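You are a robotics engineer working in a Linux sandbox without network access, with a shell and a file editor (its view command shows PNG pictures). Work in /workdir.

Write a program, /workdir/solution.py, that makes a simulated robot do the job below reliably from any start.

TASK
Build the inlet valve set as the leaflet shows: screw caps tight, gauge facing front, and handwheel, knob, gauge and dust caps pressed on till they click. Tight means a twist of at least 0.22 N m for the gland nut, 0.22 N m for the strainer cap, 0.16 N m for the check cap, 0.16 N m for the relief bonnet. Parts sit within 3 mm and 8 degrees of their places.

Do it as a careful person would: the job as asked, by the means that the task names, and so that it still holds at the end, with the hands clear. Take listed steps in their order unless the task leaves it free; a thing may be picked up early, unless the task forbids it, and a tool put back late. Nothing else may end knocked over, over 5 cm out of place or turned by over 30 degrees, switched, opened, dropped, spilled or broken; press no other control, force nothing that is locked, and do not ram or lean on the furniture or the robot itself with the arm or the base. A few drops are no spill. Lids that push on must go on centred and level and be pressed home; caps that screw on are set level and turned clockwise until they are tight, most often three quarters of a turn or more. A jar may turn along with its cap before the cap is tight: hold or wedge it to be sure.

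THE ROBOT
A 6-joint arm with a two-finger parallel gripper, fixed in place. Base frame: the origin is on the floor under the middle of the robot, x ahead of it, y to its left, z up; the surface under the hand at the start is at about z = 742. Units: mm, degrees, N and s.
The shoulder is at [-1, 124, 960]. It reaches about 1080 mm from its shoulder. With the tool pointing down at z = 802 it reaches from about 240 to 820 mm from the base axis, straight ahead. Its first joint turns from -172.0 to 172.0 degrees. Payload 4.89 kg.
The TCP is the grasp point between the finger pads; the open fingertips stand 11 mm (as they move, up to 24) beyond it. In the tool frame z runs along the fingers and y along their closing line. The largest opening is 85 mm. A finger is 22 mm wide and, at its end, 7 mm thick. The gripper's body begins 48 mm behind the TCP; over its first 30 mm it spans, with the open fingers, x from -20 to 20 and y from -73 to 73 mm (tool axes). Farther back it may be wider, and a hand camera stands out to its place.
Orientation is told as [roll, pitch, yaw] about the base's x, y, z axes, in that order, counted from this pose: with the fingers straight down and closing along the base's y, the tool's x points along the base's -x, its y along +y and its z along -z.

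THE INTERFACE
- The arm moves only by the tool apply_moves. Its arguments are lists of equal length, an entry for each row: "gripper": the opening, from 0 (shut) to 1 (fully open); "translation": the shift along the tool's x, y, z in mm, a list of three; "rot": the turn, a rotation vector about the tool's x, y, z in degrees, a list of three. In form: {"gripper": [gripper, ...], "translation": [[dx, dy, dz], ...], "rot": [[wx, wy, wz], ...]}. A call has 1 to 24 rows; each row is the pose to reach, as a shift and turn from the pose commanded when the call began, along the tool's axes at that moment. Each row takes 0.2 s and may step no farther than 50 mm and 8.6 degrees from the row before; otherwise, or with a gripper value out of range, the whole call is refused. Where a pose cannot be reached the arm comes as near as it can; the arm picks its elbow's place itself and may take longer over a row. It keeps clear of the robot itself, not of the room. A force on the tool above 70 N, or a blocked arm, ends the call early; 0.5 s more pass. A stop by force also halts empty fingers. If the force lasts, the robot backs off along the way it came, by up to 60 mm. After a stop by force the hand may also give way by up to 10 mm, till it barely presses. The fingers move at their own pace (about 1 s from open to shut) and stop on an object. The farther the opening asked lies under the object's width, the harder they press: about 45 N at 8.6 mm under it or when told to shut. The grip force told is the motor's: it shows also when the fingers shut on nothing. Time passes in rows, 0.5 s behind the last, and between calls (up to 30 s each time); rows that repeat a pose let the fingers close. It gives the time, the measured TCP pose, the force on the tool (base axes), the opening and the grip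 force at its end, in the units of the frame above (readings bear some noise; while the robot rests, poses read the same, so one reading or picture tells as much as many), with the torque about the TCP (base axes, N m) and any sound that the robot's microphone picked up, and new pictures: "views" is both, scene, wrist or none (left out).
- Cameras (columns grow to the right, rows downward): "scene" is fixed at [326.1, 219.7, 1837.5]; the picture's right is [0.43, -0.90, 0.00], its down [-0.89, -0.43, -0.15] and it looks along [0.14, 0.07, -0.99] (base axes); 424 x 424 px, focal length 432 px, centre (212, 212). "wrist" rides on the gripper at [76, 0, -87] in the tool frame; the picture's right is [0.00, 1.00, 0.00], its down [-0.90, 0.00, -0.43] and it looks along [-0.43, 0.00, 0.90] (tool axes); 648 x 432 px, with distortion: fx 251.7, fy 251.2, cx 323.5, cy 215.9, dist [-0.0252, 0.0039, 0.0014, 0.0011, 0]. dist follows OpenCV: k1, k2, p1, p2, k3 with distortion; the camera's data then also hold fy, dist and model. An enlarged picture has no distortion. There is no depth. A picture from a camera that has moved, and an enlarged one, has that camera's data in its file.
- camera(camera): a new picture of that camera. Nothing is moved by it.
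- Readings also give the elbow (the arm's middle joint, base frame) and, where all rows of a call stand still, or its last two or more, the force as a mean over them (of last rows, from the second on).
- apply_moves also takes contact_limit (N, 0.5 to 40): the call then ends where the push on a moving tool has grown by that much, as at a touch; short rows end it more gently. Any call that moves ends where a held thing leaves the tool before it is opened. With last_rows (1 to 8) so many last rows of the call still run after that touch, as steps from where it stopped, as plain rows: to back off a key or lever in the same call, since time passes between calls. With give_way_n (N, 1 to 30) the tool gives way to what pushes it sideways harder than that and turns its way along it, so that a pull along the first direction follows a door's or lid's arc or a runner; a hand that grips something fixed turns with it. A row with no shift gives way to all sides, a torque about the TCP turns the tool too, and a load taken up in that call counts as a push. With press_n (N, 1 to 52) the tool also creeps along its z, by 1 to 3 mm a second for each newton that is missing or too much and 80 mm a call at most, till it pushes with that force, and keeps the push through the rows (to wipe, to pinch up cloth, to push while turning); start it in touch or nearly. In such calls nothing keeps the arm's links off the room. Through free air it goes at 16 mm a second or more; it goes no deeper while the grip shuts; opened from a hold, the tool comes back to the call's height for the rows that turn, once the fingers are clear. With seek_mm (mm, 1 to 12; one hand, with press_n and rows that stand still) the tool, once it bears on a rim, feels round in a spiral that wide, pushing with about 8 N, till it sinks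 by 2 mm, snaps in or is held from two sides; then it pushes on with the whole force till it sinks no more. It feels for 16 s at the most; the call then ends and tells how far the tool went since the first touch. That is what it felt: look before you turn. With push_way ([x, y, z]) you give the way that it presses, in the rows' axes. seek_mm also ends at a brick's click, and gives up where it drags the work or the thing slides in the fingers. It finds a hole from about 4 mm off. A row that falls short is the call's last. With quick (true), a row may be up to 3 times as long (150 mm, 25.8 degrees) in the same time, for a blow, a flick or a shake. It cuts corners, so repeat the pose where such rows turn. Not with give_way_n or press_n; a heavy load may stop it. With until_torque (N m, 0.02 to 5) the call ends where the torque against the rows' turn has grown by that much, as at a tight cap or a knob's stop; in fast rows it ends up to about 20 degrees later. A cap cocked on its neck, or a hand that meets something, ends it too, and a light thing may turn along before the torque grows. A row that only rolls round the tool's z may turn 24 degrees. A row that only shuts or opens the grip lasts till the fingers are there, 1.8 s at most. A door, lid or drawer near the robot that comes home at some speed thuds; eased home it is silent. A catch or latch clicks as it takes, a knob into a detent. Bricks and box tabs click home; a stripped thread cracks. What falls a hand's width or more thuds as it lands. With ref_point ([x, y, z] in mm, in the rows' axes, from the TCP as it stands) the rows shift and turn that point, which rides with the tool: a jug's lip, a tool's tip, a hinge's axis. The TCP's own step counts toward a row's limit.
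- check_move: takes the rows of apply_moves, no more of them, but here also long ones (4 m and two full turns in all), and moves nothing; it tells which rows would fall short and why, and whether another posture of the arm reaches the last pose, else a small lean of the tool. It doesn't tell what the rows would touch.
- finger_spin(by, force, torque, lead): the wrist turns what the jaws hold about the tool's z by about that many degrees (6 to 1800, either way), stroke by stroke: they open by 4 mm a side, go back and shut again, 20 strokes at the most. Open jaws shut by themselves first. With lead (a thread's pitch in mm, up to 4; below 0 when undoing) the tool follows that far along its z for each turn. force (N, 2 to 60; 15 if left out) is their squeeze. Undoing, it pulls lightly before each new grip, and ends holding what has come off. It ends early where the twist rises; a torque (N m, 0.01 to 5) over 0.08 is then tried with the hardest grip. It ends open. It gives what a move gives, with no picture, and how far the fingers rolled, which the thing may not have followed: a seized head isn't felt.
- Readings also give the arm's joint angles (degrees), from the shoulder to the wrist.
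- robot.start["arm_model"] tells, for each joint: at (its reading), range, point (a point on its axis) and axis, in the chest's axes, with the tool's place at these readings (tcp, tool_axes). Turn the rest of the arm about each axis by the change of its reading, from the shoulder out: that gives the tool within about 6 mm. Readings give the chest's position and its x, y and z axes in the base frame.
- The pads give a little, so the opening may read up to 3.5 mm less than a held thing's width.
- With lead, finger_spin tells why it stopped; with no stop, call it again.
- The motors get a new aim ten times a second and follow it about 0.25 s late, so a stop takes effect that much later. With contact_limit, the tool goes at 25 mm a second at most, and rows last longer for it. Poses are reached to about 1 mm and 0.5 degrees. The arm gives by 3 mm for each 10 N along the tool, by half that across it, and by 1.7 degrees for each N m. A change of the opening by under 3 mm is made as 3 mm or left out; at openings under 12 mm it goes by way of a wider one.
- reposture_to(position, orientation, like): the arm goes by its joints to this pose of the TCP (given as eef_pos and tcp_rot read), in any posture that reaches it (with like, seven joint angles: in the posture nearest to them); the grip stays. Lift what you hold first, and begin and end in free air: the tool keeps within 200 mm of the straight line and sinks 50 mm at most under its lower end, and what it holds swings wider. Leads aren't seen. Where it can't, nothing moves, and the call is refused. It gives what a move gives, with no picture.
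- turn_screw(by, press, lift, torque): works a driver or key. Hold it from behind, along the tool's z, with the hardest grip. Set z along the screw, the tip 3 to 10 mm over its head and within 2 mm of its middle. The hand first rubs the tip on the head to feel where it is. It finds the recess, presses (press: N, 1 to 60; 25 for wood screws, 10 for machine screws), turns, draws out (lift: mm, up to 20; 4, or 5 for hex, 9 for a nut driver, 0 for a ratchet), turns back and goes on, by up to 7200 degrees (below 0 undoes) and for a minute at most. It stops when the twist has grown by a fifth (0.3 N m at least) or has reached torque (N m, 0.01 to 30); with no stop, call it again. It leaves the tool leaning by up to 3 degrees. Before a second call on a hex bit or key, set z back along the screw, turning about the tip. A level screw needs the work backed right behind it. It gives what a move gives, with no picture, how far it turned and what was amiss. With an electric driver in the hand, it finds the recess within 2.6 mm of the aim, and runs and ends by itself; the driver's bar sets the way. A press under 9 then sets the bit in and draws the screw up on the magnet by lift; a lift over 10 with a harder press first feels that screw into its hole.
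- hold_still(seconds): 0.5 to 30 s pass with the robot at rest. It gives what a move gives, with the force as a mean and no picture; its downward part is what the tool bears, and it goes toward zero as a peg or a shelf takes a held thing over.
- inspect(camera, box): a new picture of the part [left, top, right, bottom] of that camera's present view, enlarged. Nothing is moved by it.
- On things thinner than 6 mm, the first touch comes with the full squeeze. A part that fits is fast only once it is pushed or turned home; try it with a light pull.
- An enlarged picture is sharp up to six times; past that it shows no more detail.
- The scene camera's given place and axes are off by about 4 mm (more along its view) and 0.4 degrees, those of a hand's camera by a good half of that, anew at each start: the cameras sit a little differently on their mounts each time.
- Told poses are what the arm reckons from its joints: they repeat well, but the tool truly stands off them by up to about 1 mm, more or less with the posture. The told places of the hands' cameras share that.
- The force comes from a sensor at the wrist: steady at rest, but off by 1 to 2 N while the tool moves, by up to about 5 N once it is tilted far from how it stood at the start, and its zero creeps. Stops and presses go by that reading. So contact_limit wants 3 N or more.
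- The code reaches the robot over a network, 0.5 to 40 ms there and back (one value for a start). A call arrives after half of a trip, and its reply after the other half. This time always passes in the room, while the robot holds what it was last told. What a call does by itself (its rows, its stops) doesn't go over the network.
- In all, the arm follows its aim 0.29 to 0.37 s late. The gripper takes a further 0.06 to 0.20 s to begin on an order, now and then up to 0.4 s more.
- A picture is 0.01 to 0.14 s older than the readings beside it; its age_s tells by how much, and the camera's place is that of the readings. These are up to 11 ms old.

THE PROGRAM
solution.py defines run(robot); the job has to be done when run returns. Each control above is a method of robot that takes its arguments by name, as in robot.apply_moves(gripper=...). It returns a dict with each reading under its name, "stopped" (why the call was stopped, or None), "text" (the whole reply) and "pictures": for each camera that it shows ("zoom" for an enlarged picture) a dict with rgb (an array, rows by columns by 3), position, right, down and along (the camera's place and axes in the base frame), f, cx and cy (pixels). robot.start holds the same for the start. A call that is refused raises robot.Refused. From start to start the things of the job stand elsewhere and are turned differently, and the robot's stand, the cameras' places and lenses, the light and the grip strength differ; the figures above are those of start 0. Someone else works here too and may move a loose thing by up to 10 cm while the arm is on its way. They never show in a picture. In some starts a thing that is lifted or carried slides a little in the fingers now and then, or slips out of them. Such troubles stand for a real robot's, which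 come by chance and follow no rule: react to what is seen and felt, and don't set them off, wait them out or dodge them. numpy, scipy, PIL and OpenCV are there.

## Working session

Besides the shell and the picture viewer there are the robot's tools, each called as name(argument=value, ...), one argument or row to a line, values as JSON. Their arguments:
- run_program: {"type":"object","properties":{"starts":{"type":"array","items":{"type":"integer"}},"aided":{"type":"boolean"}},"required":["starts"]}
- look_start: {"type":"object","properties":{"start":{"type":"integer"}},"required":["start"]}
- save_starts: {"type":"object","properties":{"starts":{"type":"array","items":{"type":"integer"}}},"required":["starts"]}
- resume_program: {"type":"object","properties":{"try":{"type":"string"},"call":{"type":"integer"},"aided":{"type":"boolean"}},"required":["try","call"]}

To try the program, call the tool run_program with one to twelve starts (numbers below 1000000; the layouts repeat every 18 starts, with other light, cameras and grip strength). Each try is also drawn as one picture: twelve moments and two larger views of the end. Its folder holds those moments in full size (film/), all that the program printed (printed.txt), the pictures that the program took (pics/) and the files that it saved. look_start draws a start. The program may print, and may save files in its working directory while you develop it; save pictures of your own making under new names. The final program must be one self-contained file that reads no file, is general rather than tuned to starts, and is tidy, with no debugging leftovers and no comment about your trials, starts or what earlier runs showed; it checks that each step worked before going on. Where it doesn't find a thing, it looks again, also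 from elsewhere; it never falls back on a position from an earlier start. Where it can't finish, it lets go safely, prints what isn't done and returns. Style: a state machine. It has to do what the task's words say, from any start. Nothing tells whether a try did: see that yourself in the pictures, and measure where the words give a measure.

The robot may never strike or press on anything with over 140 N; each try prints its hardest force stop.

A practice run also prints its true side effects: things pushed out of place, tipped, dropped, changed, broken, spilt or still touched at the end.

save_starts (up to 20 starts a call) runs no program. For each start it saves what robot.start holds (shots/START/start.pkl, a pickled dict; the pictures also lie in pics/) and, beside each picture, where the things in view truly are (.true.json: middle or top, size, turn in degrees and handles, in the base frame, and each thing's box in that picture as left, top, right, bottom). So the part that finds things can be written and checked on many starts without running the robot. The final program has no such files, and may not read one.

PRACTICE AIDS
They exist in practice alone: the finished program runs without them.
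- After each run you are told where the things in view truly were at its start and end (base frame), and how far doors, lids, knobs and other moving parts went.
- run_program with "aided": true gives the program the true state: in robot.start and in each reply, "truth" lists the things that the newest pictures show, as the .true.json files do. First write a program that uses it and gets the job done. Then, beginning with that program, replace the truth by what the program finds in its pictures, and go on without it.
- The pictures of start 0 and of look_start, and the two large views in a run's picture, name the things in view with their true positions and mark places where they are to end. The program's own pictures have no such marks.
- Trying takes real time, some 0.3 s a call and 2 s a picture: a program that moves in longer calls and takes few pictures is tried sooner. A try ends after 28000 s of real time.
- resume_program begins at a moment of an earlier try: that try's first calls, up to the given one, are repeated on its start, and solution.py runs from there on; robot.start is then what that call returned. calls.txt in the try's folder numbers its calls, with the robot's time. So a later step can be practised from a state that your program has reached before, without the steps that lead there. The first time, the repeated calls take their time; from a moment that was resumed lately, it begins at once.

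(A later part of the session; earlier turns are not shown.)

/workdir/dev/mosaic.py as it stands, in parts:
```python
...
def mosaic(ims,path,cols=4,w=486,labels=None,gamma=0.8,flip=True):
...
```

```bash
cd /workdir && sed -n 1500,1962p solution.py
```

```text
            arm.grip(max(arm.gap, hold.width) + 8)
            raise Setback("the fingers didn't close on the part as expected")
        self.load, self.trusted = part, True
        self.held = hold.tool.inverse().shifted(arm.pose.local(tool.p) * [1, 0, 1])
        self.place_part(part, None)

    def take_again(self, part):
        """Grips a part where it has been put in."""
        hold = hold_from_above(part)
        tool = Pose(part.pose.p + hold.tool.p, self.attitude(0))
        self.arm.opening = hold.width + 12
        self.travel(self.over(tool, 8))
        self.take(part, hold, tool)

    def open_fingers(self):
        """Lets go of the load where it is."""
        part, pose = self.load, self.arm.pose @ self.held
        self.load = None
        self.place_part(part, pose)
        self.arm.grip(self.arm.gap + 12)

    def withdraw(self):
        """Takes the empty hand straight up. Leaving a thing that both fingers touched may feel like a slip."""
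        goal = self.over(self.arm.aim.shifted(5 * Z), 14)
        try:
            self.arm.move(goal, stride=25)
        except Slip:
            self.arm.move(goal, stride=25)

    def look_round(self, point, height, box, variant):
        """Enlarged views of a box of points, from two places at a height from which the point shows."""
        yaws = np.roll([0, 70, -70, 130, -130], -(variant % 3))
        tools = [Pose([*point[:2], height], self.attitude(yaw)) @ Pose([-10, side, 0])
                 for yaw in yaws for side in (50, -50, 0, 100, -100, 140, -140)]
        tools = [self.over(tool, 20) for tool in tools if self.terrain.from_wall(self.outline(tool)) > 10]
        terrain = self.terrain_without(*(part for part in self.parts if not part.done))
        tools = sorted(filter(reachable, tools),
                       key=lambda tool: terrain.hides(point + 8 * RING, tool(self.eye.on_tool.p)).mean() > 0.3)
        pair = next(((first, second) for first, second in itertools.combinations(tools, 2)
                     if length(first(self.eye.on_tool.p) - second(self.eye.on_tool.p)) > 80), None)
        if pair is None:
            raise Setback("there is no place to look from")
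        views = []
        for tool in sorted(pair, key=lambda tool: length(tool.p - self.arm.pose.p)):
            self.travel(tool)
            views.append(self.eye.zoom(box))
        return views

    def measure_load(self):
        """Looks how the load sits in the fingers: as last seen, slid down, or swung between the pads."""
        shape, tool = self.load.shape, self.arm.pose
        taken, axes = tool @ self.held, swing(tool.axis, -Z) @ tool.R
        views = [self.eye.close_up(shape, taken.shifted(-4 * Z), 12)]
        pads = tool((fingertip(self.arm.gap) - 6) * Z)

        def rated(guess, slack, doubt):
            pose, share = fit(shape, views, guess, slack, (slack[2] + 0.4, 0.8, 0.4, 0.2), axes)
            return share - doubt, pose

        furthest = min(taken(shape.skin)[:, 2].max() - pads[2] + 6, 25)
        found = [rated(taken, [0.7, 0.5, 0.4, 0.3, 0.3, 0], 0)]
        found += [rated(taken.shifted(-drop * Z), [0.5, 0.5, 1, 0.3, 0.3, 0], 0.06 + 0.003 * drop)
                  for drop in np.arange(-2, furthest, 2)]
        slid = best_first(found)[0][1]
        found.append(rated(slid, [2, 0.5, 2, 0.5, 4, 0], 0.15))
        found += [rated(slid.turned(turn(side * axes @ tilt), pads), [2, 1, 2, 1.5, 4, 0], 0.22)
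                  for tilt in (4 * X, 7 * Y, 14 * Y) for side in (-1, 1)]
        share, pose = best_first(found)[0]
        if share < (0.15 if shape.patterned else 0.26):
            self.trusted = False
            raise Setback("the part doesn't sit in the fingers as it was taken")
        self.held = tool.inverse() @ pose

    def measure_stack(self, part, views, covers=()):
        """Refines the stack (see there) from views of it: the body has some play, and the arm isn't exact."""
        (port, pose), *fitted = self.stack(part)
        seen, _ = fit(port, views, pose, [1, 1, 0, 0, 0, 0], (1.2, 0.7, 0.4, 0.2), covers=[*fitted, *covers])
        return [(shape, place.shifted(seen.p - pose.p)) for shape, place in [(port, pose), *fitted]]

    def measure_target(self):
        """Looks where the load has to go in: the middle of its port, or of the part that guides it."""
        part = self.load
        covers = [(part.shape, self.arm.pose @ self.held)]
        points = np.vstack([pose(shape.skin) for shape, pose in self.stack(part)])
        views = [self.eye.zoom(np.vstack([points + 4 * side for side in RING[::5]]))]
        stack = self.measure_stack(part, views, covers)
        target = stack[0][1]
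        for guide in self.parts:
            for shape, pose in stack if guide.name == part.onto else ():
                if shape is guide.shape:
                    others = [entry for entry in stack if entry[0] is not shape]
                    target, _ = fit(shape, views, pose, [0.4, 0.4, 0, 0, 0, 0], (0.6, 0.3, 0.2), covers=covers + others)
        return np.array([*target.p[:2], self.seat(part).p[2]])

    def lower(self, level, allowance):
        """Feels down till the TCP is within the allowance of a level, working round what is in the way."""
        arm, unloaded = self.arm, self.arm.force
        for attempt in range(6):
            if attempt in (2, 4):
                arm.seek(12)
            else:
                arm.feel(min(level - arm.aim.p[2] - 1.5, -1), limit=8 if attempt else 5, stride=2)
            self.check_grip()
            if arm.pose.p[2] < level + allowance:
                return
            sideways = (arm.force - unloaded) * [1, 1, 0]
            if length(sideways) > 2:
                arm.follow([arm.aim.shifted(unit(sideways) * min(0.3 + 0.1 * length(sideways), 1))] * 2)
        raise Setback("the part doesn't go in")

    def push(self, force, depth):
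        """Pushes down in short steps till something clicks, the force is reached or the depth is used up."""
        arm = self.arm
        lowest = arm.pose.p[2] - depth
        for _ in range(30):
            if arm.clicked or arm.force[2] > force or arm.pose.p[2] < lowest:
                break
            if arm.follow([arm.aim.shifted(-step * Z) for step in (1, 2, 2)]):
                break


# -------------------------------------------------------------------------- the state machine

State = enum.Enum("State", "FIND_BOARD CALIBRATE SURVEY NEXT_STEP LOCATE PICK SET_DOWN INSERT "
                           "RELEASE SLIDE SCREW UNSCREW PRESS VERIFY RECOVER PUT_ASIDE SEARCH PARK END")


def finishing(part):
    """The state that brings a part home once it has been put in."""
    return State.SLIDE if part.snug else State.SCREW if part.torque else State.PRESS if part.clicks else State.RELEASE


class Job(Fitter):
    """Each state is the method of that name; it returns the next state, or raises a Setback."""

    MOST_SETBACKS = 10  # for each part
    SURE_RATING = 1.35  # see Finder.mark

    def __init__(self, robot):
        super().__init__(robot)
        self.part = self.parts[0]
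        self.destination = self.checked = self.last_seen = None
        self.calibrated = False
        self.surveys = self.attempts = 0

    def run(self, state=State.FIND_BOARD):
        while state is not State.END:
            try:
                state = getattr(self, state.name.lower())()
            except (Setback, self.robot.Refused) as trouble:
                print(f"{self.part.name}, {state.name}: {trouble}")
                self.part.setbacks += 1
                if state is State.PARK:
                    state = State.END
                else:
                    state = State.RECOVER if self.part.setbacks <= self.MOST_SETBACKS else State.PARK
        undone = [part.name for part in self.parts if not part.done]
        print("Not done: " + ", ".join(undone) if undone else "The valve set is built.")

    def find_board(self):
        """Finds the board roughly, from the start or from further to the sides."""
        home, views = self.arm.aim, []
        for bearing in (0, 25, -25):
            if bearing:
                self.arm.move(home.turned(turn(bearing * Z), Wrist.SHOULDER))
            views += [View(self.robot.camera(camera="scene")["pictures"]["scene"]), self.eye.glance()]
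            board, score = match_board(views)
            if score > 0.7:
                self.place_body(board @ BODY_ON_BOARD)
                return State.CALIBRATE
        self.arm.move(home)
        raise Setback("the board isn't in sight")

    def calibrate(self):
        """Finds the valve body and how the camera sits on the hand, from six views and one touch."""
        arm, eye, views = self.arm, self.eye, []
        arm.opening, eye.mount = 24.0, np.zeros(6)
        for x, yaw, height, half in ((0, 0, 150, 160), (-100, 0, 75, 62), (0, -85, 75, 45),
                                     (0, 0, 65, 45), (0, 85, 75, 45), (100, 0, 75, 62)):
            self.travel(Pose(self.body([x, 0, PORT_TOP + height]), self.attitude(yaw)) @ Pose(-20 * X))
            box = corners((x - half, -70 if x else -45, PORT_TOP), (x + half, 30, PORT_TOP))
            views.append(eye.zoom(self.body(box)))
        share, body, mount = match_body(views, self.body)
        if share < 0.42:
            raise Setback("the valve body doesn't match its pictures")
        self.place_body(body)

        self.travel(Pose(body((PORT_TOP + fingertip(arm.gap) + 16) * Z), self.attitude(0)))
        if not arm.feel(-32, stride=1):
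            raise Setback("the valve body isn't where it was seen")
        arm.rest(0.5)
        error = (arm.pose.p[2] - fingertip(arm.gap) - body.p[2] - PORT_TOP) * Z
        eye.mount = mount + [*(error @ arm.pose.R @ eye.on_tool.R), 0, 0, 0]
        self.place_body(body.shifted(error))
        self.withdraw()
        self.calibrated = True
        return State.SURVEY

    def survey(self):
        """Looks over the whole bench, each time from other places, and finds all the loose parts."""
        self.arm.opening = 0.0
        offset = 30 * RING[7 * self.surveys % 20] * min(self.surveys, 1)
        self.surveys += 1
        views = []
        for x, y, yaw in ((280, -35, 0), (0, -45, 0), (-280, -35, 0), (-130, 150, 85), (130, 150, -85)):
            tools = [Pose(self.board([x, y, 330] + offset + inward * unit([-x, 60 - y, 0])), self.attitude(yaw))
                     for inward in range(0, 120, 20)]
            for tool in itertools.islice(filter(reachable, tools), 1):
                self.travel(tool)
                views.append(self.eye.panorama())
        self.cast = colour_cast(views, self.board)
        loose = [part for part in self.parts if not part.done]
        for part, pose in Finder(views, self.terrain_without(*loose), self.cast).sort_out(loose).items():
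            part.pose = pose
        self.terrain = self.terrain_without()
        if self.part.pose is None:
            raise Setback("the part is nowhere in sight")
        return State.LOCATE

    def unchecked(self):
        """The loose part that the present one will cover, unless it has just been seen in its place."""
        beneath = [part for part in self.parts if part.done and part.site == self.part.site][-1:]
        return next((part for part in beneath if part is not self.checked and not part.fastened), None)

    def next_step(self):
        """Goes on to the leaflet's next part, after another look at the loose one that it will cover."""
        waiting = [part for part in self.parts if not part.done]
        if not waiting:
            return State.PARK
        self.part, self.attempts = waiting[0], 0
        if beneath := self.unchecked():
            self.part, beneath.done = beneath, False
            return State.VERIFY
        return State.LOCATE if self.part.pose else State.SURVEY

    def locate(self):
        """Takes a close look at the part where it was last seen."""
        part, terrain = self.part, self.terrain_without(self.part)
        middle = part.pose(part.shape.middle)
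        box = middle + ball_skin(part.shape.bound + 22)
        views = self.look_round(middle, middle[2] + 135, box, part.setbacks)
        spot = np.array([*middle[:2], terrain.height(middle)])
        found = Finder(views, terrain, self.cast).candidates(part, [spot], [part.pose])
        if not found or found[0][0] < self.SURE_RATING:
            part.misses.append(middle)
            raise Setback("the part isn't where it was last seen")
        self.place_part(part, right_way_up(part, found[0][1]))
        return State.NEXT_STEP if self.unchecked() else State.PICK

    def pick(self):
        """Plans a hold, makes sure that the part is still there, takes it and lifts it."""
        part, arm, terrain = self.part, self.arm, self.terrain_without(self.part)
        self.attempts += 1
        plan = next(Planner(terrain).plans(part, self.seat(part)), None)
        if not plan or self.attempts > 6 * (1 + part.setbacks):
            raise Setback("no hold brings the part any further")
        hold, tool, arm.opening, self.destination = plan
        part.fumbles.append(tool)
        self.travel(self.over(tool, 12))
        view = self.eye.close_up(part.shape, part.pose, 12)
        seen, _ = fit(part.shape, [view], part.pose, [1, 1, 0.3, 0, 0, 0], covers=[(terrain, Pose())])
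        if length(seen.p - part.pose.p) > 3 or Finder([view], terrain, self.cast).mark(part, seen, view) < 1.0:
            raise Setback("the part has moved")
        tool = tool.shifted(seen.p - part.pose.p)
        arm.settle(self.over(tool, 5))
        self.take(part, hold, tool)
        if arm.feel(10, limit=12, stride=4):
            self.open_fingers()
            raise Setback("the part is stuck")
        self.check_grip()
        part.fumbles.pop()
        return State.INSERT if length(self.destination.p - self.seat(part).p) < 1 else State.SET_DOWN

    def set_down(self):
        """Stands or lays the part on the board, to take it anew."""
        arm, destination = self.arm, self.destination
        self.travel(self.over(destination @ self.held.inverse(), self.HEADROOM))
        self.measure_load()
        pose = arm.pose @ self.held
        tool = Pose(destination.p, swing(pose.axis, destination.axis) @ pose.R) @ self.held.inverse()
        arm.move(self.over(tool, 6), stride=20)
        arm.feel(-12, stride=1.5)
        self.open_fingers()
        self.withdraw()
        return State.LOCATE

    def insert(self):
        """Brings the part over its place, lines it up by sight and lowers it by feel."""
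        part, arm = self.part, self.arm
        tool = self.over(self.destination @ self.held.inverse(), self.HEADROOM)
        self.carry_to_body(self.over(tool.shifted(-part.shape.radius * tool.R[:, 0] * [1, 1, 0]), self.HEADROOM))
        self.measure_load()
        pose = arm.pose @ self.held
        tool = Pose(self.measure_target(), swing(pose.axis, Z) @ pose.R) @ self.held.inverse()
        tool = tool.shifted(max(self.terrain.lift(tool(hand_skin(round(arm.gap + 3)))), 0) * Z)
        arm.settle(self.over(tool, 12), self.over(tool, 3, 0))
        arm.clicked = part.fastened = False
        self.lower(tool.p[2], part.allowance)
        return finishing(part)

    def release(self):
        """Lets go of a part that lies loosely in its place."""
        self.open_fingers()
        self.withdraw()
        return State.VERIFY

    def slide(self):
        """Slides a ring down the part that it hugs, with the fingertips astride that part."""
        part, arm = self.part, self.arm
        if self.load:
            self.release()
        arm.grip(2 * length(part.shape.bore[0]) + 3)
        level = self.seat(part).p[2] + part.shape.height + fingertip(arm.gap)
        tool = self.over(Pose([*part.pose.p[:2], level], self.attitude(0)), 4)
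        self.travel(tool)
        arm.settle(tool)
        arm.feel(level - tool.p[2], limit=6, stride=2)
        self.push(35, arm.pose.p[2] - level - 0.8)
        self.withdraw()
        return State.VERIFY

    def screw(self):
        """Starts the cap's thread under a light push, then turns it till it is tight."""
        part, arm = self.part, self.arm
        hold = hold_from_above(part)
        if not self.load:
            self.take_again(part)
        foot = arm.pose(self.held.p)
        angles = np.linspace(0, min(90, 165 - spin_of(arm.aim)), 13)[1:]
        arm.follow([arm.aim.turned(turn(-angle * Z), foot) for angle in angles], press_n=8, until_torque=0.3)
        self.open_fingers()
        arm.settle(Pose(part.pose.p + hold.tool.p, swing(arm.pose.axis, -Z) @ arm.pose.R))
        part.fastened = any(arm.screw(1080, part.torque + 0.09) for _ in range(3))
        arm.grip(hold.width + 12)
        self.withdraw()
        if not part.fastened:
            raise Setback("the cap doesn't get tight")
        return State.VERIFY

    def unscrew(self):
        """Undoes a cap that has jammed short of its seat, to set it on anew."""
        part, arm = self.part, self.arm
        self.take_again(part)
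        self.open_fingers()
        arm.screw(-1440, 1.0)
        arm.grip(hold_from_above(part).width + 12)
        part.fastened = False
        self.withdraw()
        raise Setback("the cap had jammed short of its seat")

    def press(self):
        """Pushes the part home as it is held and, if that isn't enough, with shut fingers on its top."""
        part, arm = self.part, self.arm
        if self.load:
            self.push(32, (arm.pose @ self.held).p[2] - self.seat(part).p[2] + 2.5)
            arm.move(arm.pose)
            self.open_fingers()
            self.withdraw()
        if not arm.clicked:
            arm.grip(0)
            self.travel(Pose(part.pose.p + (part.shape.height + fingertip(0) + 10) * Z, arm.aim.R))
            arm.feel(-16, limit=5, stride=1.5)
            self.push(52, 8)
            self.withdraw()
        part.fastened = arm.clicked
        if not part.fastened:
            raise Setback("the part didn't click")
        return State.VERIFY

    def verify(self):
        """Looks whether the part sits in its place, and decides what it still needs."""
        part, shape, seat = self.part, self.part.shape, self.seat(self.part)
        terrain = self.terrain_without(part)
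        perch = max(terrain.lift(seat(shape.bulk)), 0)
        top = seat((perch + shape.height) * Z)
        box = np.vstack([seat.p - 10 * Z + 32 * RING, top + 4 * Z + 32 * RING])
        views = self.look_round(top, max(top[2] + 45, seat.p[2] + 100), box, part.setbacks)
        stack = self.measure_stack(part, views, [(shape, seat)])
        seat = Pose([*stack[0][1].p[:2], seat.p[2]], seat.R)
        pose = Finder(views, terrain, self.cast, stack).on_site(part, seat, perch)
        self.place_part(part, pose)
        if pose is None:
            self.checked, self.last_seen = None, seat
            return State.SEARCH
        aside, high = length((pose.p - seat.p)[:2]), pose.p[2] - seat.p[2]
        askew = angle_between(pose.axis, Z) if shape.round else length(rotvec(pose.R @ seat.R.T))
        lined_up = (aside < 3 and askew < 8) if part.fastened else (aside < 1.8 and askew < 6)
        if lined_up and high < 2 and (part.fastened or not (part.torque or part.clicks)):
            part.done, self.checked = True, part
            self.terrain = self.terrain_without()
            return State.NEXT_STEP
        if part.torque and part.fastened:
            return State.UNSCREW
        self.attempts += 1
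        if lined_up and high < part.allowance and self.attempts % 3 and finishing(part) is not State.RELEASE:
            return finishing(part)
        return State.PICK

    def recover(self):
        """Gets the hand clear, and goes back to the state that can tell how things stand."""
        arm, part = self.arm, self.part
        arm.rest(2)
        arm.aim = arm.pose
        if not self.calibrated:
            arm.move(Pose([*arm.aim.p[:2], self.robot.start["eef_pos"][2]], arm.aim.R))
            return State.FIND_BOARD
        self.last_seen = arm.pose @ self.held if self.load else part.pose or self.seat(part)
        at_site = length((self.last_seen.p - self.seat(part).p)[:2]) < 35
        if not self.holding():
            self.load = None
        elif not at_site:
            arm.feel(-200)
            self.open_fingers()
        elif arm.feel(self.over(arm.aim, 5).p[2] - arm.aim.p[2] + 1, limit=20):
            self.open_fingers()
        else:
            again, self.trusted = self.trusted, False
            return State.INSERT if again else State.PUT_ASIDE
        self.withdraw()
        return State.VERIFY if at_site else State.SEARCH

    def put_aside(self):
        """Lets the part down on a free spot of the board, however it sits in the fingers."""
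        arm, hold = self.arm, Hold(self.held.inverse(), self.arm.gap)
        place = Planner(self.terrain).standing_place(replace(self.load, pose=arm.pose @ self.held), hold)
        if place is None:
            raise Setback("there is no room to put the part down")
        tool = place @ hold.tool
        self.travel(self.over(tool, self.HEADROOM))
        arm.feel(tool.p[2] - arm.aim.p[2] - 20, stride=2)
        self.open_fingers()
        self.withdraw()
        self.checked = None
        return State.LOCATE

    def search(self):
        """Looks closely at the body's plate if a grey part was lost near it: from afar it hardly shows there."""
        part = self.part
        x, y, _ = self.board.local(self.last_seen.p)
        left, front, right, _, height = BODY_PLATE
        if GREY not in part.hues or y < front - 30 or not left - 20 < x < right + 20:
            return State.SURVEY
        middle = self.board([np.clip(x, left + 40, right - 40), front + 14, height])
        views = self.look_round(middle, middle[2] + 135, middle + ball_skin(70), part.setbacks)
        spots = [middle + side * self.board.R[:, 0] for side in (-36, 0, 36)]
        found = Finder(views, self.terrain_without(part), self.cast).candidates(part, spots)
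        if not found or found[0][0] < self.SURE_RATING:
            return State.SURVEY
        self.place_part(part, found[0][1])
        return State.LOCATE

    def park(self):
        """Puts down what is still held, and takes the hand clear of the work."""
        if self.holding():
            self.put_aside()
        self.load = None
        if self.calibrated:
            self.travel(Pose(self.board([0, 60, 300]), self.attitude(0)))
        return State.END


def run(robot):
    Job(robot).run()
```

```bash
cd /workdir && cat dev/mosaic.py; cat show; cat py; cat tr; cat dev/proxy.py dev/trace.py; sed -n 250,320p runs/031_start1828/calls.txt | tr '\n' ';'
```

```text
import cv2,numpy as np
def mosaic(ims,path,cols=4,w=486,labels=None,gamma=0.8,flip=True):
    out=[]
    for i,im in enumerate(ims):
        im=im[::-1,::-1] if flip else im
        h=int(w*ims[0].shape[0]/ims[0].shape[1])
        im=cv2.resize(np.ascontiguousarray(im[...,::-1]),(w,h),interpolation=cv2.INTER_AREA)
        im=(255*(im/255.)**gamma).astype('uint8')
        if labels: cv2.putText(im,str(labels[i]),(3,15),0,0.5,(255,255,255),1)
        out.append(im)
    while len(out)%cols: out.append(out[0]*0)
    cv2.imwrite(path,np.vstack([np.hstack(out[i:i+cols]) for i in range(0,len(out),cols)]))
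#!/bin/bash
d=/workdir/runs/${1:-$(ls /workdir/runs|tail -1)}
sed "s/the force on the tool changed by as much as was asked.*/TOUCH/; s/[][,'{}]//g; s/  */ /g" $d/printed.txt | grep . | cut -c1-${2:-300}
#!/bin/bash
export PYTHONPATH=$PYTHONPATH:/workdir OMP_NUM_THREADS=1 OPENBLAS_NUM_THREADS=1
cd /workdir; exec python3 "$@"
#!/bin/bash
sed -n "/$2/,/$3/p" /workdir/runs/$1/trace.txt | sed -E "s/'stopped': .stopped in row [0-9]+: the force on the tool changed by as much.{0,95}/TOUCH/; s/'push_way': [^]]*//; s/[][,'{}]//g; s/ +/ /g; s/contact_limit: /cl/; s/ apply / /; s/ Tz -?0.0[0-9]?//" | grep . | cut -c1-${4:-220}


import pickle as _pickle, time as _time
class _Proxy:
    def __init__(s,robot):
        s._r=robot; s.start=robot.start; s.Refused=robot.Refused; s.n=0; s.log=[]; s.truth={}; s.verbose=False; s.frame=Pose()
        s._note(robot.start); s.last=robot.start
    def _note(s,o):
        names={t['name'] for t in o.get('truth') or []}
        for n in names: s.truth[n]=[t for t in o['truth'] if t['name']==n]
    def __getattr__(s,name):
        def call(**kw):
            s.n+=1
            o=getattr(s._r,name)(**kw); s._note(o)
            if 'eef_pos' in o: s.last=o
            opts={k:v for k,v in kw.items() if k not in('gripper','translation','rot')}
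            s.log.append((s.n,name,opts,{k:v for k,v in {**s.last,**o}.items() if k!='pictures'}))
            if s.verbose and 'eef_pos' in o:
                std=('time','eef_pos','tcp_rot','ft_force','ft_torque','finger_gap','grasp_force','joint angles','elbow','chest position','chest axes','text','pictures','truth',"joints allow a turn about the tool's z of")
                print('   #',s.n,name[:5],opts or '',np.round(s.frame.local(o['eef_pos']),1).tolist(),o['tcp_rot'][2],'F',o['ft_force'],'Tz',o['ft_torque'][2],'gap',o['finger_gap'],o['grasp_force'],{k:(v[:150] if isinstance(v,str) else v) for k,v in o.items() if k not in std and v is not None and k!='mean force' and not k.startswith('stopped in')} or '')
            return o
        return call
    def dump(s,extra=None): _pickle.dump((s.log,extra),open('log.pkl','wb'))


import traceback as _tb, base64 as _b64, zlib as _zlib, builtins as _bi
np.set_printoptions(precision=1,suppress=True,linewidth=250)
def _freeze(x):
    if isinstance(x,Pose): return ('Pose',x.p.tolist(),x.R.tolist())
    if isinstance(x,np.ndarray): return ('arr',x.tolist())
    if isinstance(x,Part): return ('Part',x.name)
    if isinstance(x,list): return [_freeze(y) for y in x]
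    if isinstance(x,np.generic): return x.item()
    return x
def _melt(x,job):
    if isinstance(x,tuple) and x and x[0]=='Pose': return Pose(*x[1:])
    if isinstance(x,tuple) and x and x[0]=='arr': return np.array(x[1])
    if isinstance(x,tuple) and x and x[0]=='Part': return next(p for p in job.parts if p.name==x[1])
    if isinstance(x,list): return [_melt(y,job) for y in x]
    return x
_STATIC=('name','shape','hues','site','seat','tip','onto','torque','clicks','snug','reversible','shade','stands')
def _snap(job):
    return dict(job={k:_freeze(v) for k,v in vars(job).items() if k not in('robot','arm','eye','parts','terrain','views') and not callable(v) or isinstance(v,Pose)},
                parts=[{k:_freeze(v) for k,v in vars(p).items() if k not in _STATIC} for p in job.parts],
                arm={k:_freeze(getattr(job.arm,k)) for k in('aim','opening','clicked','pose','gap','force')},mount=job.eye.mount.tolist())
def _restore(job,s):
    for k,v in s['job'].items(): setattr(job,k,_melt(v,job))
    for p,d in zip(job.parts,s['parts']):
        for k,v in d.items(): setattr(p,k,_melt(v,job))
    for k,v in s['arm'].items(): setattr(job.arm,k,_melt(v,job))
    job.eye.mount=np.array(s['mount']); job.terrain=job.terrain_without()
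_RESUME=None; _STOP=None; _HOOK=None
class _Halt(Exception): pass
def run(robot):
    r=_Proxy(robot); notes=[]; f=open('trace.txt','w',buffering=1); G=globals(); said=[]
    def log(*a,**k): _bi.print(*a,file=f)
    def say(*a,**k):
        log(*a)
        if not str(a[0]).startswith('   #'): said.append(' '.join(map(str,a)))
    G['print']=say; G['log']=log
    if 'eef_pos' not in r.start or _RESUME: r.start=dict(r.hold_still(seconds=.5)); r.start['pictures']=r.camera(camera='wrist')['pictures']
    job=Job(r); r.verbose=True; state=State.FIND_BOARD
    if _RESUME:
        name,s=_pickle.loads(_zlib.decompress(_b64.b64decode(_RESUME))); _restore(job,s); state=State[name]; r.frame=job.body
    L=lambda pose:pose and '%s ax%s'%(job.body.local(pose.p),np.degrees(np.arcsin(np.clip(pose.axis@job.body.R,-1,1))))
    def wrapm(obj,name,after):
        old=getattr(obj,name)
        def new(*a,**k):
            o=old(*a,**k); after(o,*a); return o
        setattr(obj,name,new)
    def viewed(v,*a): v.n=r.n
    wrapm(Eye,'view',viewed)
    def pano(v,*a):
        d=dict(v.__dict__); d['rgb']=cv2.imencode('.png',np.uint8(v.rgb+.5))[1]; d['blurred']={}
        for k in('told','pose','tool'): d[k]=(d[k].p,d[k].R)
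        notes.append(('pano',r.n,d))
    wrapm(Eye,'panorama',pano)
    wrapm(Finder,'sort_out',lambda o,*a:log('  survey','; '.join('%s %s'%(p.name,L(q)) for p,q in o.items())))
    wrapm(Finder,'candidates',lambda o,F,p,sp,*e:(e or cur[0]=='SEARCH') and log('  cands',[v.n for v in F.views],' | '.join('%.2f %s'%(s,L(q)) for s,q in o[:3])))
    wrapm(Finder,'presence',lambda o,F,p,q:log('  presence %.2f'%o,[v.n for v in F.views],L(q)))
    cur=[None]
    olds=Arm.settle
    def news(s,*g):
        n=r.n; olds(s,*g); notes.append(('settle',n,r.n,g[-1].p))
    Arm.settle=news
    wrapm(Finder,'mark',lambda o,F,p,q,v:cur[0]=='PICK' and log('  mark %.2f'%o))
    oldfit=G['fit']
    def newfit(shape,views,pose,*a,**k):
        o=oldfit(shape,views,pose,*a,**k); who=_tb.extract_stack(limit=2)[0].name
        if who not in('refine','attempt','on_site'):
            R=views[0].tool.R if who=='measure_load' else job.body.R
            log('  fit',who,[v.n for v in views],'d',np.round((o[0].p-(job.arm.pose@job.held if who=='measure_load' else pose).p)@R,2).tolist(),'rot',rotvec(o[0].R@(job.arm.pose@job.held if who=='measure_load' else pose).R.T)@R,'%.2f'%o[1])
        return o
    G['fit']=newfit
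    for st in State:
        if st is State.END: continue
        def make(st,old):
            def new():
                notes.append(('state',r.n,st.name,job.part.name,_snap(job))); cur[0]=st.name
                if job.body: r.frame=job.body
                log('==',st.name,job.part.name,'#%d t=%.0f'%(r.n,r.last['time']),L(job.part.pose) or '')
                if _STOP and (st.name,job.part.name)==_STOP: raise _Halt
                if _HOOK:
                    o=_HOOK(job,st)
                    if o: return o
                return old()
            return new
        setattr(job,st.name.lower(),make(st,getattr(job,st.name.lower())))
    try: job.run(state)
    except _Halt: pass
    except Exception: say(_tb.format_exc()[-900:])
    finally:
        r.dump(notes); _bi.print('\n'.join(said))
250 395.0 s apply_moves;251 396.2 s apply_moves;252 397.4 s apply_moves;253 399.3 s apply_moves;254 401.2 s apply_moves;255 401.2 s inspect;256 403.1 s apply_moves;257 403.1 s inspect;258 406.2 s apply_moves;259 406.2 s inspect;260 408.1 s apply_moves;261 408.1 s inspect;262 411.7 s apply_moves;263 411.7 s inspect;264 413.2 s apply_moves;265 414.8 s apply_moves;266 416.6 s apply_moves;267 418.3 s apply_moves;268 421.9 s apply_moves;269 424.4 s hold_still;270 425.8 s apply_moves;271 429.3 s apply_moves;272 429.4 s inspect;273 431.2 s apply_moves;274 431.3 s inspect;275 433.7 s apply_moves;276 433.7 s inspect;277 435.6 s apply_moves;278 435.6 s inspect;279 439.8 s apply_moves;280 439.8 s inspect;281 441.6 s apply_moves;282 441.7 s inspect;283 444.6 s apply_moves;284 444.6 s inspect;285 446.1 s apply_moves;286 448.1 s apply_moves;287 449.9 s apply_moves;288 451.6 s apply_moves;289 455.2 s apply_moves;290 455.2 s inspect;291 455.4 s inspect;292 457.3 s apply_moves;293 461.4 s apply_moves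;294 462.8 s apply_moves;295 464.7 s apply_moves;296 466.7 s apply_moves;297 466.7 s inspect;298 468.6 s apply_moves;299 468.6 s inspect;300 470.6 s apply_moves;301 470.6 s inspect;302 472.5 s apply_moves;303 472.5 s inspect;304 475.8 s apply_moves;305 475.9 s inspect;306 477.7 s apply_moves;307 477.8 s inspect;308 480.7 s apply_moves;309 480.7 s inspect;310 482.2 s apply_moves;311 484.4 s apply_moves;312 486.3 s apply_moves;313 487.9 s apply_moves;314 493.3 s apply_moves;315 493.3 s inspect;316 493.6 s inspect;317 495.5 s apply_moves;318 499.0 s apply_moves;319 502.4 s apply_moves;320 504.1 s apply_moves;
```

```bash
cd /workdir && cat > /tmp/m.py <<'E'
import cv2,sys
from dev.mosaic import mosaic
run=sys.argv[1]; ns=sys.argv[2:]
ims=[cv2.imread(f'/workdir/runs/{run}/pics/{int(n):03d}_zoom.png')[...,::-1] for n in ns]
mosaic(ims,'/tmp/m.png',cols=4,w=440,labels=ns)
E
./py /tmp/m.py 031_start1828 303 305 307 309 311 313 316 322 323 329 332 334 336 338 340 342; sed -n 320,350p runs/031_start1828/calls.txt | tr '\n' ';'; grep -n hold_still runs/031_start1828/calls.txt; cat dev/t_ver2.py; cat dev/lib.py | head -80
```

```text
320 504.1 s apply_moves;321 506.1 s apply_moves;322 508.1 s apply_moves;323 508.1 s inspect;324 510.0 s apply_moves;325 510.0 s inspect;326 513.1 s apply_moves;327 513.2 s inspect;328 515.0 s apply_moves;329 515.1 s inspect;330 519.0 s apply_moves;331 519.0 s inspect;332 520.5 s apply_moves;333 522.2 s apply_moves;334 523.8 s apply_moves;335 525.5 s apply_moves;336 531.1 s apply_moves;337 531.9 s apply_moves;338 532.0 s inspect;339 532.2 s inspect;340 534.1 s apply_moves;341 536.7 s apply_moves;342 538.4 s apply_moves;343 540.0 s apply_moves;344 542.0 s apply_moves;345 542.1 s inspect;346 543.9 s apply_moves;347 544.0 s inspect;348 546.4 s apply_moves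;349 546.4 s inspect;350 548.3 s apply_moves;18:18 44.4 s hold_still
111:111 186.3 s hold_still
269:269 424.4 s hold_still
458:458 989.3 s hold_still
from dev.lib import *
o=pickle.load(open('/tmp/v1.pkl','rb'))+pickle.load(open('/tmp/v2.pkl','rb'))
for p in leaflet():
    s='%-16s'%p.name
    for pos in(1,0):
        A=np.array([t for n,q,t in o if n==p.name and q==pos])
        if len(A): s+=' | '+' '.join('%2.0f-%2.0f'%(100*c.min(),100*c.max()) for c in [*A.T[:3],A[:,0]+A[:,1],A[:,0]+A[:,1]-A[:,2]])+' n%d'%A[:,3].mean()
    print(s)
import glob,pickle,sys,time,json
sys.path.insert(0,'/workdir')
from dev.mosaic import mosaic
PIXEL_SHIFT=0.5
exec(compile(''.join(open(f).read() for f in sorted(glob.glob('/workdir/src/*.py'))),'all.py','exec'))
np.set_printoptions(precision=2,suppress=True,linewidth=200)
def draw(view,items,im=None,up=1):
    if im is None: im=cv2.resize(view.rgb,None,fx=up,fy=up,interpolation=cv2.INTER_CUBIC)
    for shape,pose in items:
        pts,_=shape.edges(pose.local(view.pose.p),max(.3,5/up/view.scale(pose.p))); pts=pose(pts); pts=pts[view.sees(pts)]
        for u,v in (view.project(pts)+.5)*up-.5: cv2.circle(im,(int(u*16),int(v*16)),10,(255,0,255),-1,cv2.LINE_AA,4)
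    return im
def load(run):
    o,yaw,T,out=pickle.load(open(f'/workdir/runs/{run}/data.pkl','rb'))
    return Pose(o,turn(yaw*Z)),T,[(n,View(p,tool=tool_pose(r),gap=r['finger_gap'])) for n,p,t,r in out]
def energy(items,rs,zs,cover=None):
    E=np.zeros((len(zs),len(rs))); N=E+1e-6
    a=np.linspace(0,2*np.pi,72,endpoint=False); ring=np.column_stack([np.cos(a),np.sin(a),0*a]); tg=np.column_stack([-np.sin(a),np.cos(a),0*a])
    for v,pose in items:
        t=v.tones(0.9)
        for i,z in enumerate(zs):
            P=rs[:,None,None]*ring+z*Z
            uv=v.project(pose(P)); al=unit(v.project(pose(P+.1*tg))-uv); n=al[...,::-1]*[1,-1]
            g=length((sample(t,uv+.7*n)-sample(t,uv-.7*n))*[1,1.6,1.3]); h=length((sample(t,uv+.7*al)-sample(t,uv-.7*al))*[1,1.6,1.3])
            g=np.maximum(g-2*h,0); ok=v.sees(pose(P))
            E[i]+=(ok*g/(g+.12)).sum(1); N[i]+=ok.sum(1)
    return E/N
def show_energy(E,rs,zs,prof=None,S=30):
    from scipy import ndimage as nd
    pk=(E==nd.maximum_filter(E,(15,5)))&(E>0.35*E.max())
    print(' '.join('(%.2f,%.1f):%.2f'%(rs[j],zs[i],E[i,j]) for i,j in zip(*np.nonzero(pk))))
    im=cv2.resize(E[::-1]/E.max(),(int((rs[-1]-rs[0])*S),int((zs[-1]-zs[0])*S)))
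    im=cv2.applyColorMap(np.uint8(255*im),cv2.COLORMAP_INFERNO)
    if prof is not None: cv2.polylines(im,[np.int32([[(r-rs[0])*S,(zs[-1]-z)*S] for r,z in prof])],False,(0,255,0))
    return im
def truth(i):
    T=json.load(open(f'/workdir/shots/{i%18}/pics/000_scene.true.json'))['things']
    s=[np.array(t['centre']) for t in T if t['name']=='fibre seal']
    o=(s[0]+s[1])/2; o[2]-=11.5
    return Pose(o,turn(heading(s[1]-s[0])*Z)),T
class Run:
    def __init__(s,name):
        s.d=f'/workdir/runs/{name}'; s.log,s.notes=pickle.load(open(s.d+'/log.pkl','rb')); s.by={l[0]:l for l in s.log}
    def view(s,n,mount=np.zeros(6)):
        kind=s.by[n][1]; fs=sorted(glob.glob(f'{s.d}/pics/*_%s.json'%('zoom' if kind=='inspect' else 'wrist')),key=lambda x:int(x.split('/')[-1].split('_')[0]))[kind!='inspect':]
        f=fs[[l[0] for l in s.log if l[1]==kind and l[2]['camera']=='wrist'].index(n)]; p=json.load(open(f)); p['rgb']=cv2.imread(f[:-4]+'png')[...,::-1].copy()
        r=s.by[n][3]; return View(p,np.array(mount),tool_pose(r),r['finger_gap'])
STARTS=(18,20,22,26,29,30,31,32,33,34)
KIND={'seat bush':'bush','strainer basket':'basket','check poppet':'poppet','relief piston':'piston','tap spindle':'spindle','check spring':'cspring','relief spring':'rspring','spring collar':'collar','gland nut':'nut','strainer cap':'scap','check cap':'ccap','relief bonnet':'bonnet','tap handwheel':'wheel','test knob':'knob','pressure gauge':'gauge','dust cap':'dust','fibre seal':'seal'}
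def thaw(d):
    v=View.__new__(View); v.__dict__.update(d); v.rgb=cv2.imdecode(d['rgb'],1); v.blurred={}; v.heed=np.float32(1)
    for k in('told','pose','tool'): setattr(v,k,Pose(*d[k]))
    return v
def data(i,kind):
    notes=pickle.load(open(f'/workdir/runs/011_start{i}/log.pkl','rb'))[1]
    return [(d and thaw(d),e) for k,d,e in notes if k==kind]

def setup(i):
    S=data(i,'survey'); B=Pose(*S[0][1]); V=[v for v,e in S]; body=B@BODY_ON_BOARD
    pts=B(grid((-370,-60,0),(370,80,0),10).reshape(-1,3))
    cast=np.median(np.vstack([sample(v.tones(.8),v.project(pts)[None])[0][v.sees(pts)] for v in V]),0)[1:]-USUAL_WOOD
    for v in V:
        v.rgb=v.rgb[22:,12:1765]; v.centre=v.centre-[12,22]; v.size=np.array(v.rgb.shape[1::-1]); v.blurred={}
    return B,V,Terrain(B,body(BODY.hulls)),cast
TRUE={'filter seal':'fibre seal','gauge seal':'fibre seal','handwheel':'tap handwheel','blue dust cap':'dust cap','red dust cap':'dust cap'}
def melt(x):
    if isinstance(x,tuple) and x and x[0]=='Pose': return Pose(*x[1:])
    if isinstance(x,tuple) and x and x[0]=='arr': return np.array(x[1])
    if isinstance(x,list): return [melt(y) for y in x]
    return x
class Fake: pass
def moments(R,state=None,part=None):
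    """(job-like, zoom views in that state) for each entry into a state"""
    S=[n for n in R.notes if n[0]=='state']
    for a,b in zip(S,S[1:]+[(0,10**9)]):
        if state not in (None,a[2]) or part not in (None,a[3]): continue
        j=Job.__new__(Job); j.parts=leaflet(); s=a[4]
        for p,d in zip(j.parts,s['parts']):
            for k,v in d.items(): setattr(p,k,melt(v))
        for k,v in s['job'].items(): setattr(j,k,next(p for p in j.parts if p.name==v[1]) if isinstance(v,tuple) and v and v[0]=='Part' else melt(v))
```

View /tmp/m.png

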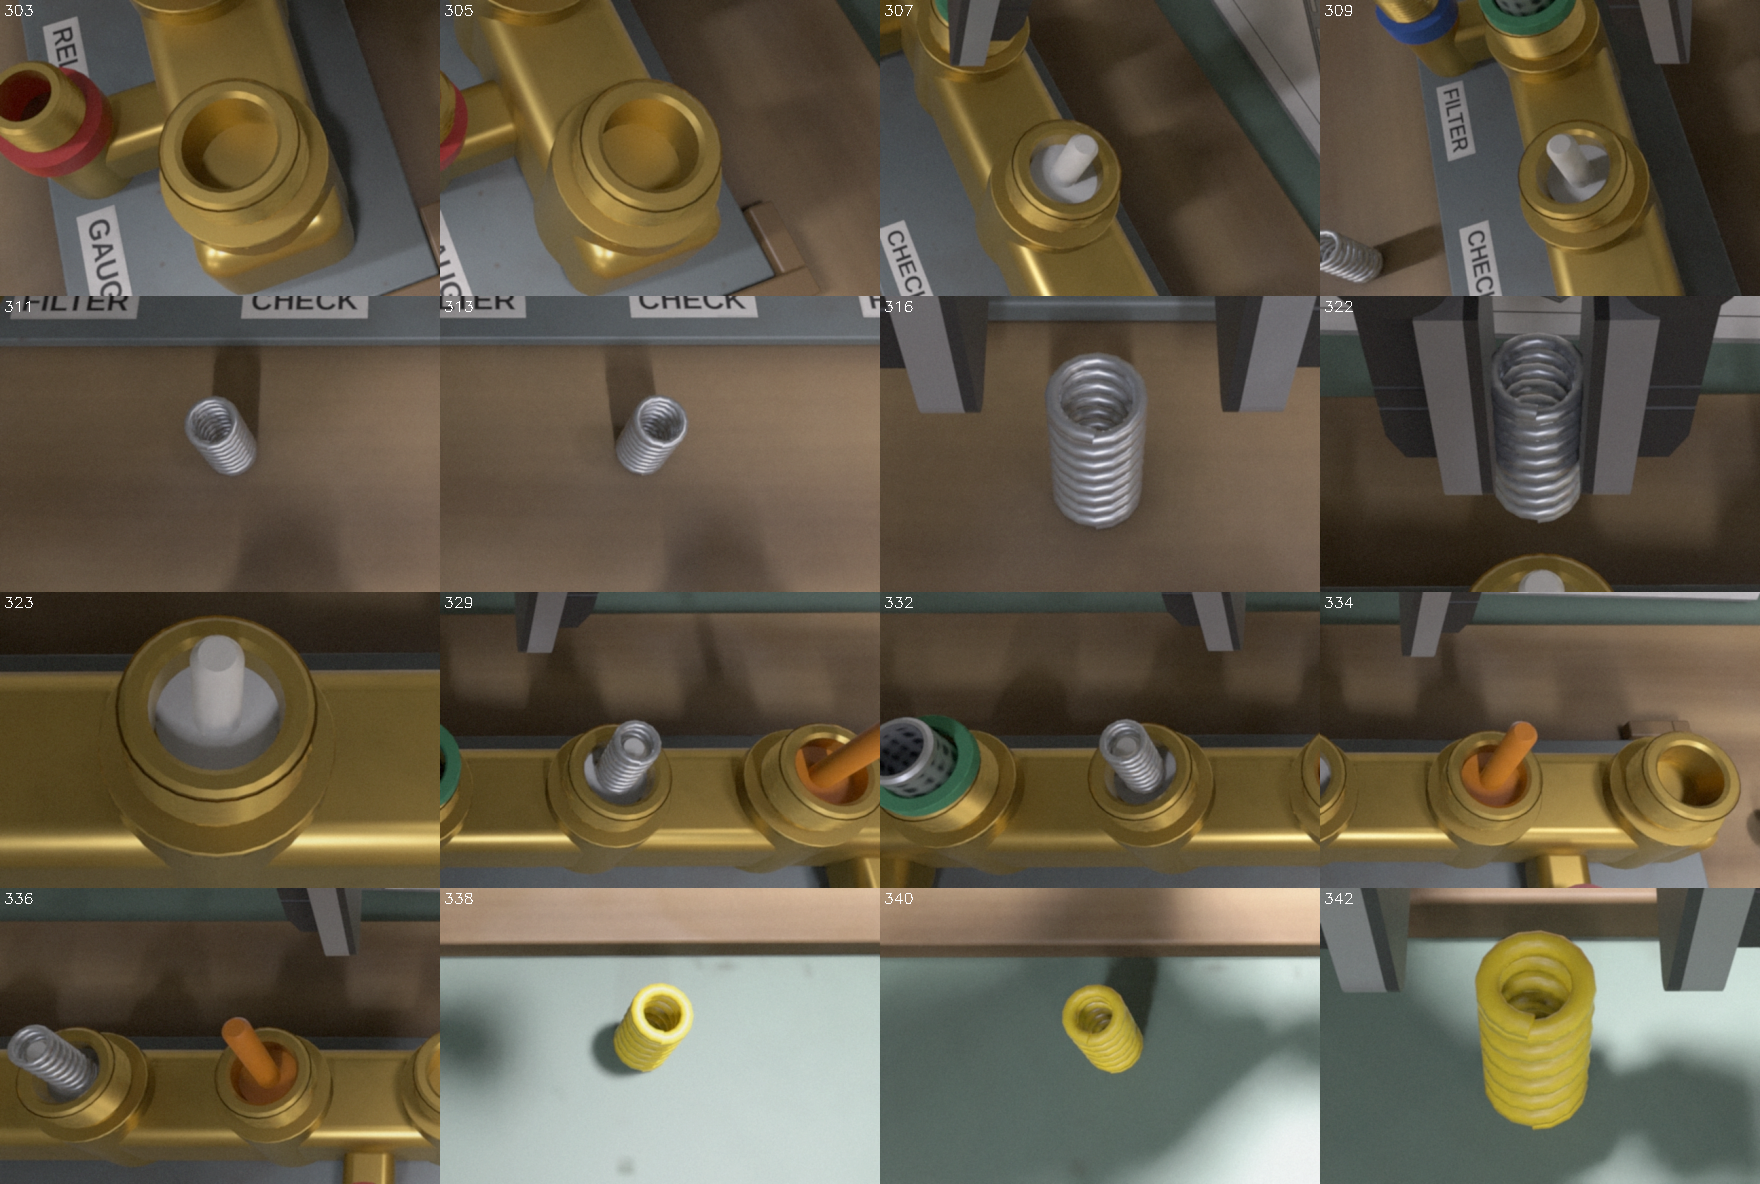

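```bash
cd /workdir && sed -n 80,120p dev/lib.py; echo ------; cat dev/t_ver.py; echo ------; cat dev/t_cal3.py; echo ------; cat dev/t_margin.py; echo -----; cat runs/031_start1828/pics/303_zoom.json; ls runs | tr '\n' ' '; echo; ls runs/*/log.pkl | wc -l; nproc; free -g; cat /sys/fs/cgroup/memory.max 2>/dev/null; cat dev/edit.py
```

```text
        for k,v in s['job'].items(): setattr(j,k,next(p for p in j.parts if p.name==v[1]) if isinstance(v,tuple) and v and v[0]=='Part' else melt(v))
        j.mount=np.array(s['mount']); j.n=a[1]; j.n1=b[1]; j.state=a[2]
        j.ns=[l[0] for l in R.log if a[1]<l[0]<=b[1] and l[1]=='inspect']
        j.get=lambda j=j:[R.view(n,j.mount) for n in j.ns]
        yield j
------
from dev.lib import *
import os
out=[]; got=[]; op=Finder.presence
def np_(s,p,q): got.append(op(s,p,q)); return got[-1]
Finder.presence=np_
names=sys.argv[2].split(',')
for run in sys.argv[3:]:
    R=Run(run)
    for j in moments(R,'VERIFY'):
        if len(j.ns)!=2 or j.part.setbacks: continue
        later=[p for p in j.parts[j.parts.index(j.part)+1:] if p.site==j.part.site]
        j.part.pose=j.seat(j.part)
        for part,pos in [(j.part,1)]+[(p,0) for p in later[:1]]:
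            j.part.done=not pos
            if not any(n in part.name for n in names): continue
            V=j.get(); seat=j.seat(part); T=j.terrain_without(part); stack=j.measure_stack(part,V,[(part.shape,seat)]); seat=Pose([*stack[0][1].p[:2],seat.p[2]],seat.R)
            got.clear(); Finder(V,T,j.cast,stack).on_site(part,seat,max(T.lift(seat(part.shape.bulk)),0))
            out.append((part.name,pos,got[0],max(got[1:])))
for n,q in sorted({o[:2] for o in out}): print(n,q,' '.join('%.0f/%.0f'%(100*o[2],100*o[3]) for o in out if o[:2]==(n,q)))
------
from dev.t_cal import *
from multiprocessing import Pool
cv2.setNumThreads(1)
REF=pickle.load(open('dev/cal_ref.pkl','rb'))
def one(run):
    s0,true,m0,_=REF[run][-1]; true=Pose(*true)
    for rough,score,V in attempts(run):
        t=time.time(); s,b,m=match_body(V,rough)
        print('%-14s'%run,'%.0fs %.3f %.3f'%(time.time()-t,s0,s),true.local(b.p),'%.2f'%wrap(heading(b.R[:,0])-heading(true.R[:,0])),m-m0,flush=True)
Pool(2).map(one,list(REF),1)
------
from dev.lib import *
import os,re,collections
D=collections.defaultdict(lambda:collections.defaultdict(list)); heard=collections.Counter(); ev=[]
for run in sorted(os.path.basename(d) for a in sys.argv[1:] for d in glob.glob('/workdir/runs/'+a+'*')):
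    txt=open(f'/workdir/runs/{run}/trace.txt').read().split('\n== ')
    for a,b in zip(txt[1:],txt[2:]):
        m=re.match(r'(\w+) (.*?) #(\d+)',a); st,name,n=m.groups(); nxt=b.split()[0]
        if st=='LOCATE' and nxt!='RECOVER': D[name]['locate'].append(float(re.search(r'cands \[.*?\] ([\d.]+)',a)[1]))
        if st=='PICK' and nxt!='RECOVER': D[name]['mark'].append(float(re.search(r'mark ([-\d.]+)',a)[1]))
        if st=='VERIFY' and nxt=='NEXT_STEP':
            p=[float(x) for x in re.findall(r'presence ([-\d.]+)',a)]; D[name]['pres'].append(max([p[0]+.1]+p[1:]))
        if 'seek_mm' in a: ev.append(f'{run[4:]} seek {name} #{n}')
        if st=='VERIFY' and nxt!='NEXT_STEP': ev.append(f'{run[4:]} verify {name} #{n} ->{nxt}')
        if st=='PRESS' and a.count('contact_limit'): ev.append(f'{run[4:]} second press {name}')
    R=Run(run); M=list(moments(R))
    for j in M:
        L=[l for l in R.log if j.n<l[0]<=j.n1 and l[1] not in('inspect','camera')]
        for l in L:
            if l[3].get('heard'): heard[j.state,str(l[3]['heard'])[:40].split(' at ')[0]]+=1
            D[j.part.name]['F'].append(length(np.array(l[3]['ft_force'])))
        if j.state=='NEXT_STEP' and j.part.pose and length(j.part.pose.p-j.seat(j.part).p)<10:
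            d=j.part.pose.p-j.seat(j.part).p; D[j.part.name]['aside'].append(length(d[:2])); D[j.part.name]['high'].append(d[2]); D[j.part.name]['tilt'].append(angle_between(j.part.pose.axis,Z))
for n,d in D.items(): print('%-16s'%n,' '.join('%s %.2f..%.2f'%(k,min(v),max(v)) if k in('locate','mark','pres','high') else '%s %.1f'%(k,max(v)) for k,v in d.items()))
print(heard); print('; '.join(ev))
-----
{"position": [865.4, 235.1, 1001.6], "right": [-0.9232, -0.3843, 0.0068], "down": [-0.3441, 0.8344, 0.4303], "along": [-0.171, 0.395, -0.9027], "f": 1266.6, "cx": -9.8, "cy": 370.3, "age_s": 0.042}002_start2 003_start0 004_start0 005_start1 006_start0 006_start13 006_start15 007_start1 008_start1 009_start1 010_start1 011_start18 011_start20 011_start22 011_start26 011_start29 011_start30 011_start31 011_start32 011_start33 011_start34 012_start0 012_start1 014_start11 014_start12 014_start13 014_start15 014_start2 014_start4 014_start5 014_start8 015_start12 015_start4 015_start5 016_start12 016_start4 016_start5 017_start4 017_start5 018_start0 018_start1 018_start3 018_start6 018_start7 018_start9 019_start10 019_start14 019_start16 019_start17 019_start3 019_start7 020_start14 021_start108 021_start109 021_start111 021_start114 021_start115 021_start117 021_start118 021_start124 022_start200 022_start202 022_start203 022_start206 022_start209 022_start210 022_start211 022_start212 023_start1 023_start15 023_start16 023_start17 023_start7 023_start9 024_start1 024_start15 024_start16 024_start17 024_start7 024_start9 025_start1008 025_start1009 025_start1010 025_start1011 025_start1012 025_start1013 025_start1023 025_start1025 026_start1012 027_start0 027_start1009 028_start1806 028_start1807 028_start1808 028_start1809 028_start1810 028_start1811 029_start1812 029_start1813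 029_start1814 029_start1815 029_start1816 029_start1817 030_start1800 030_start1801 030_start1802 030_start1803 030_start1804 030_start1805 031_start1824 031_start1825 031_start1826 031_start1827 031_start1828 031_start1829 
76
2
               total        used        free      shared  buff/cache   available
Mem:               3           0           3           0           0           3
Swap:              0           0           0
def sub(name,*pairs):
    import glob
    p=glob.glob(f'/workdir/src/{name}*')[0] if '/' not in name else name; s=open(p).read()
    for a,b in zip(pairs[::2],pairs[1::2]):
        assert s.count(a)==1,(p,s.count(a),a)
        s=s.replace(a,b)
    open(p,'w').write(s)
def span(name,start,end,new):
    import glob
    p=glob.glob(f'/workdir/src/{name}*')[0]; s=open(p).read()
    assert s.count(start)==1,(p,s.count(start),start)
    a=s.index(start); b=s.index(end,a+1) if end else len(s)
    open(p,'w').write(s[:a]+new+s[b:])
```

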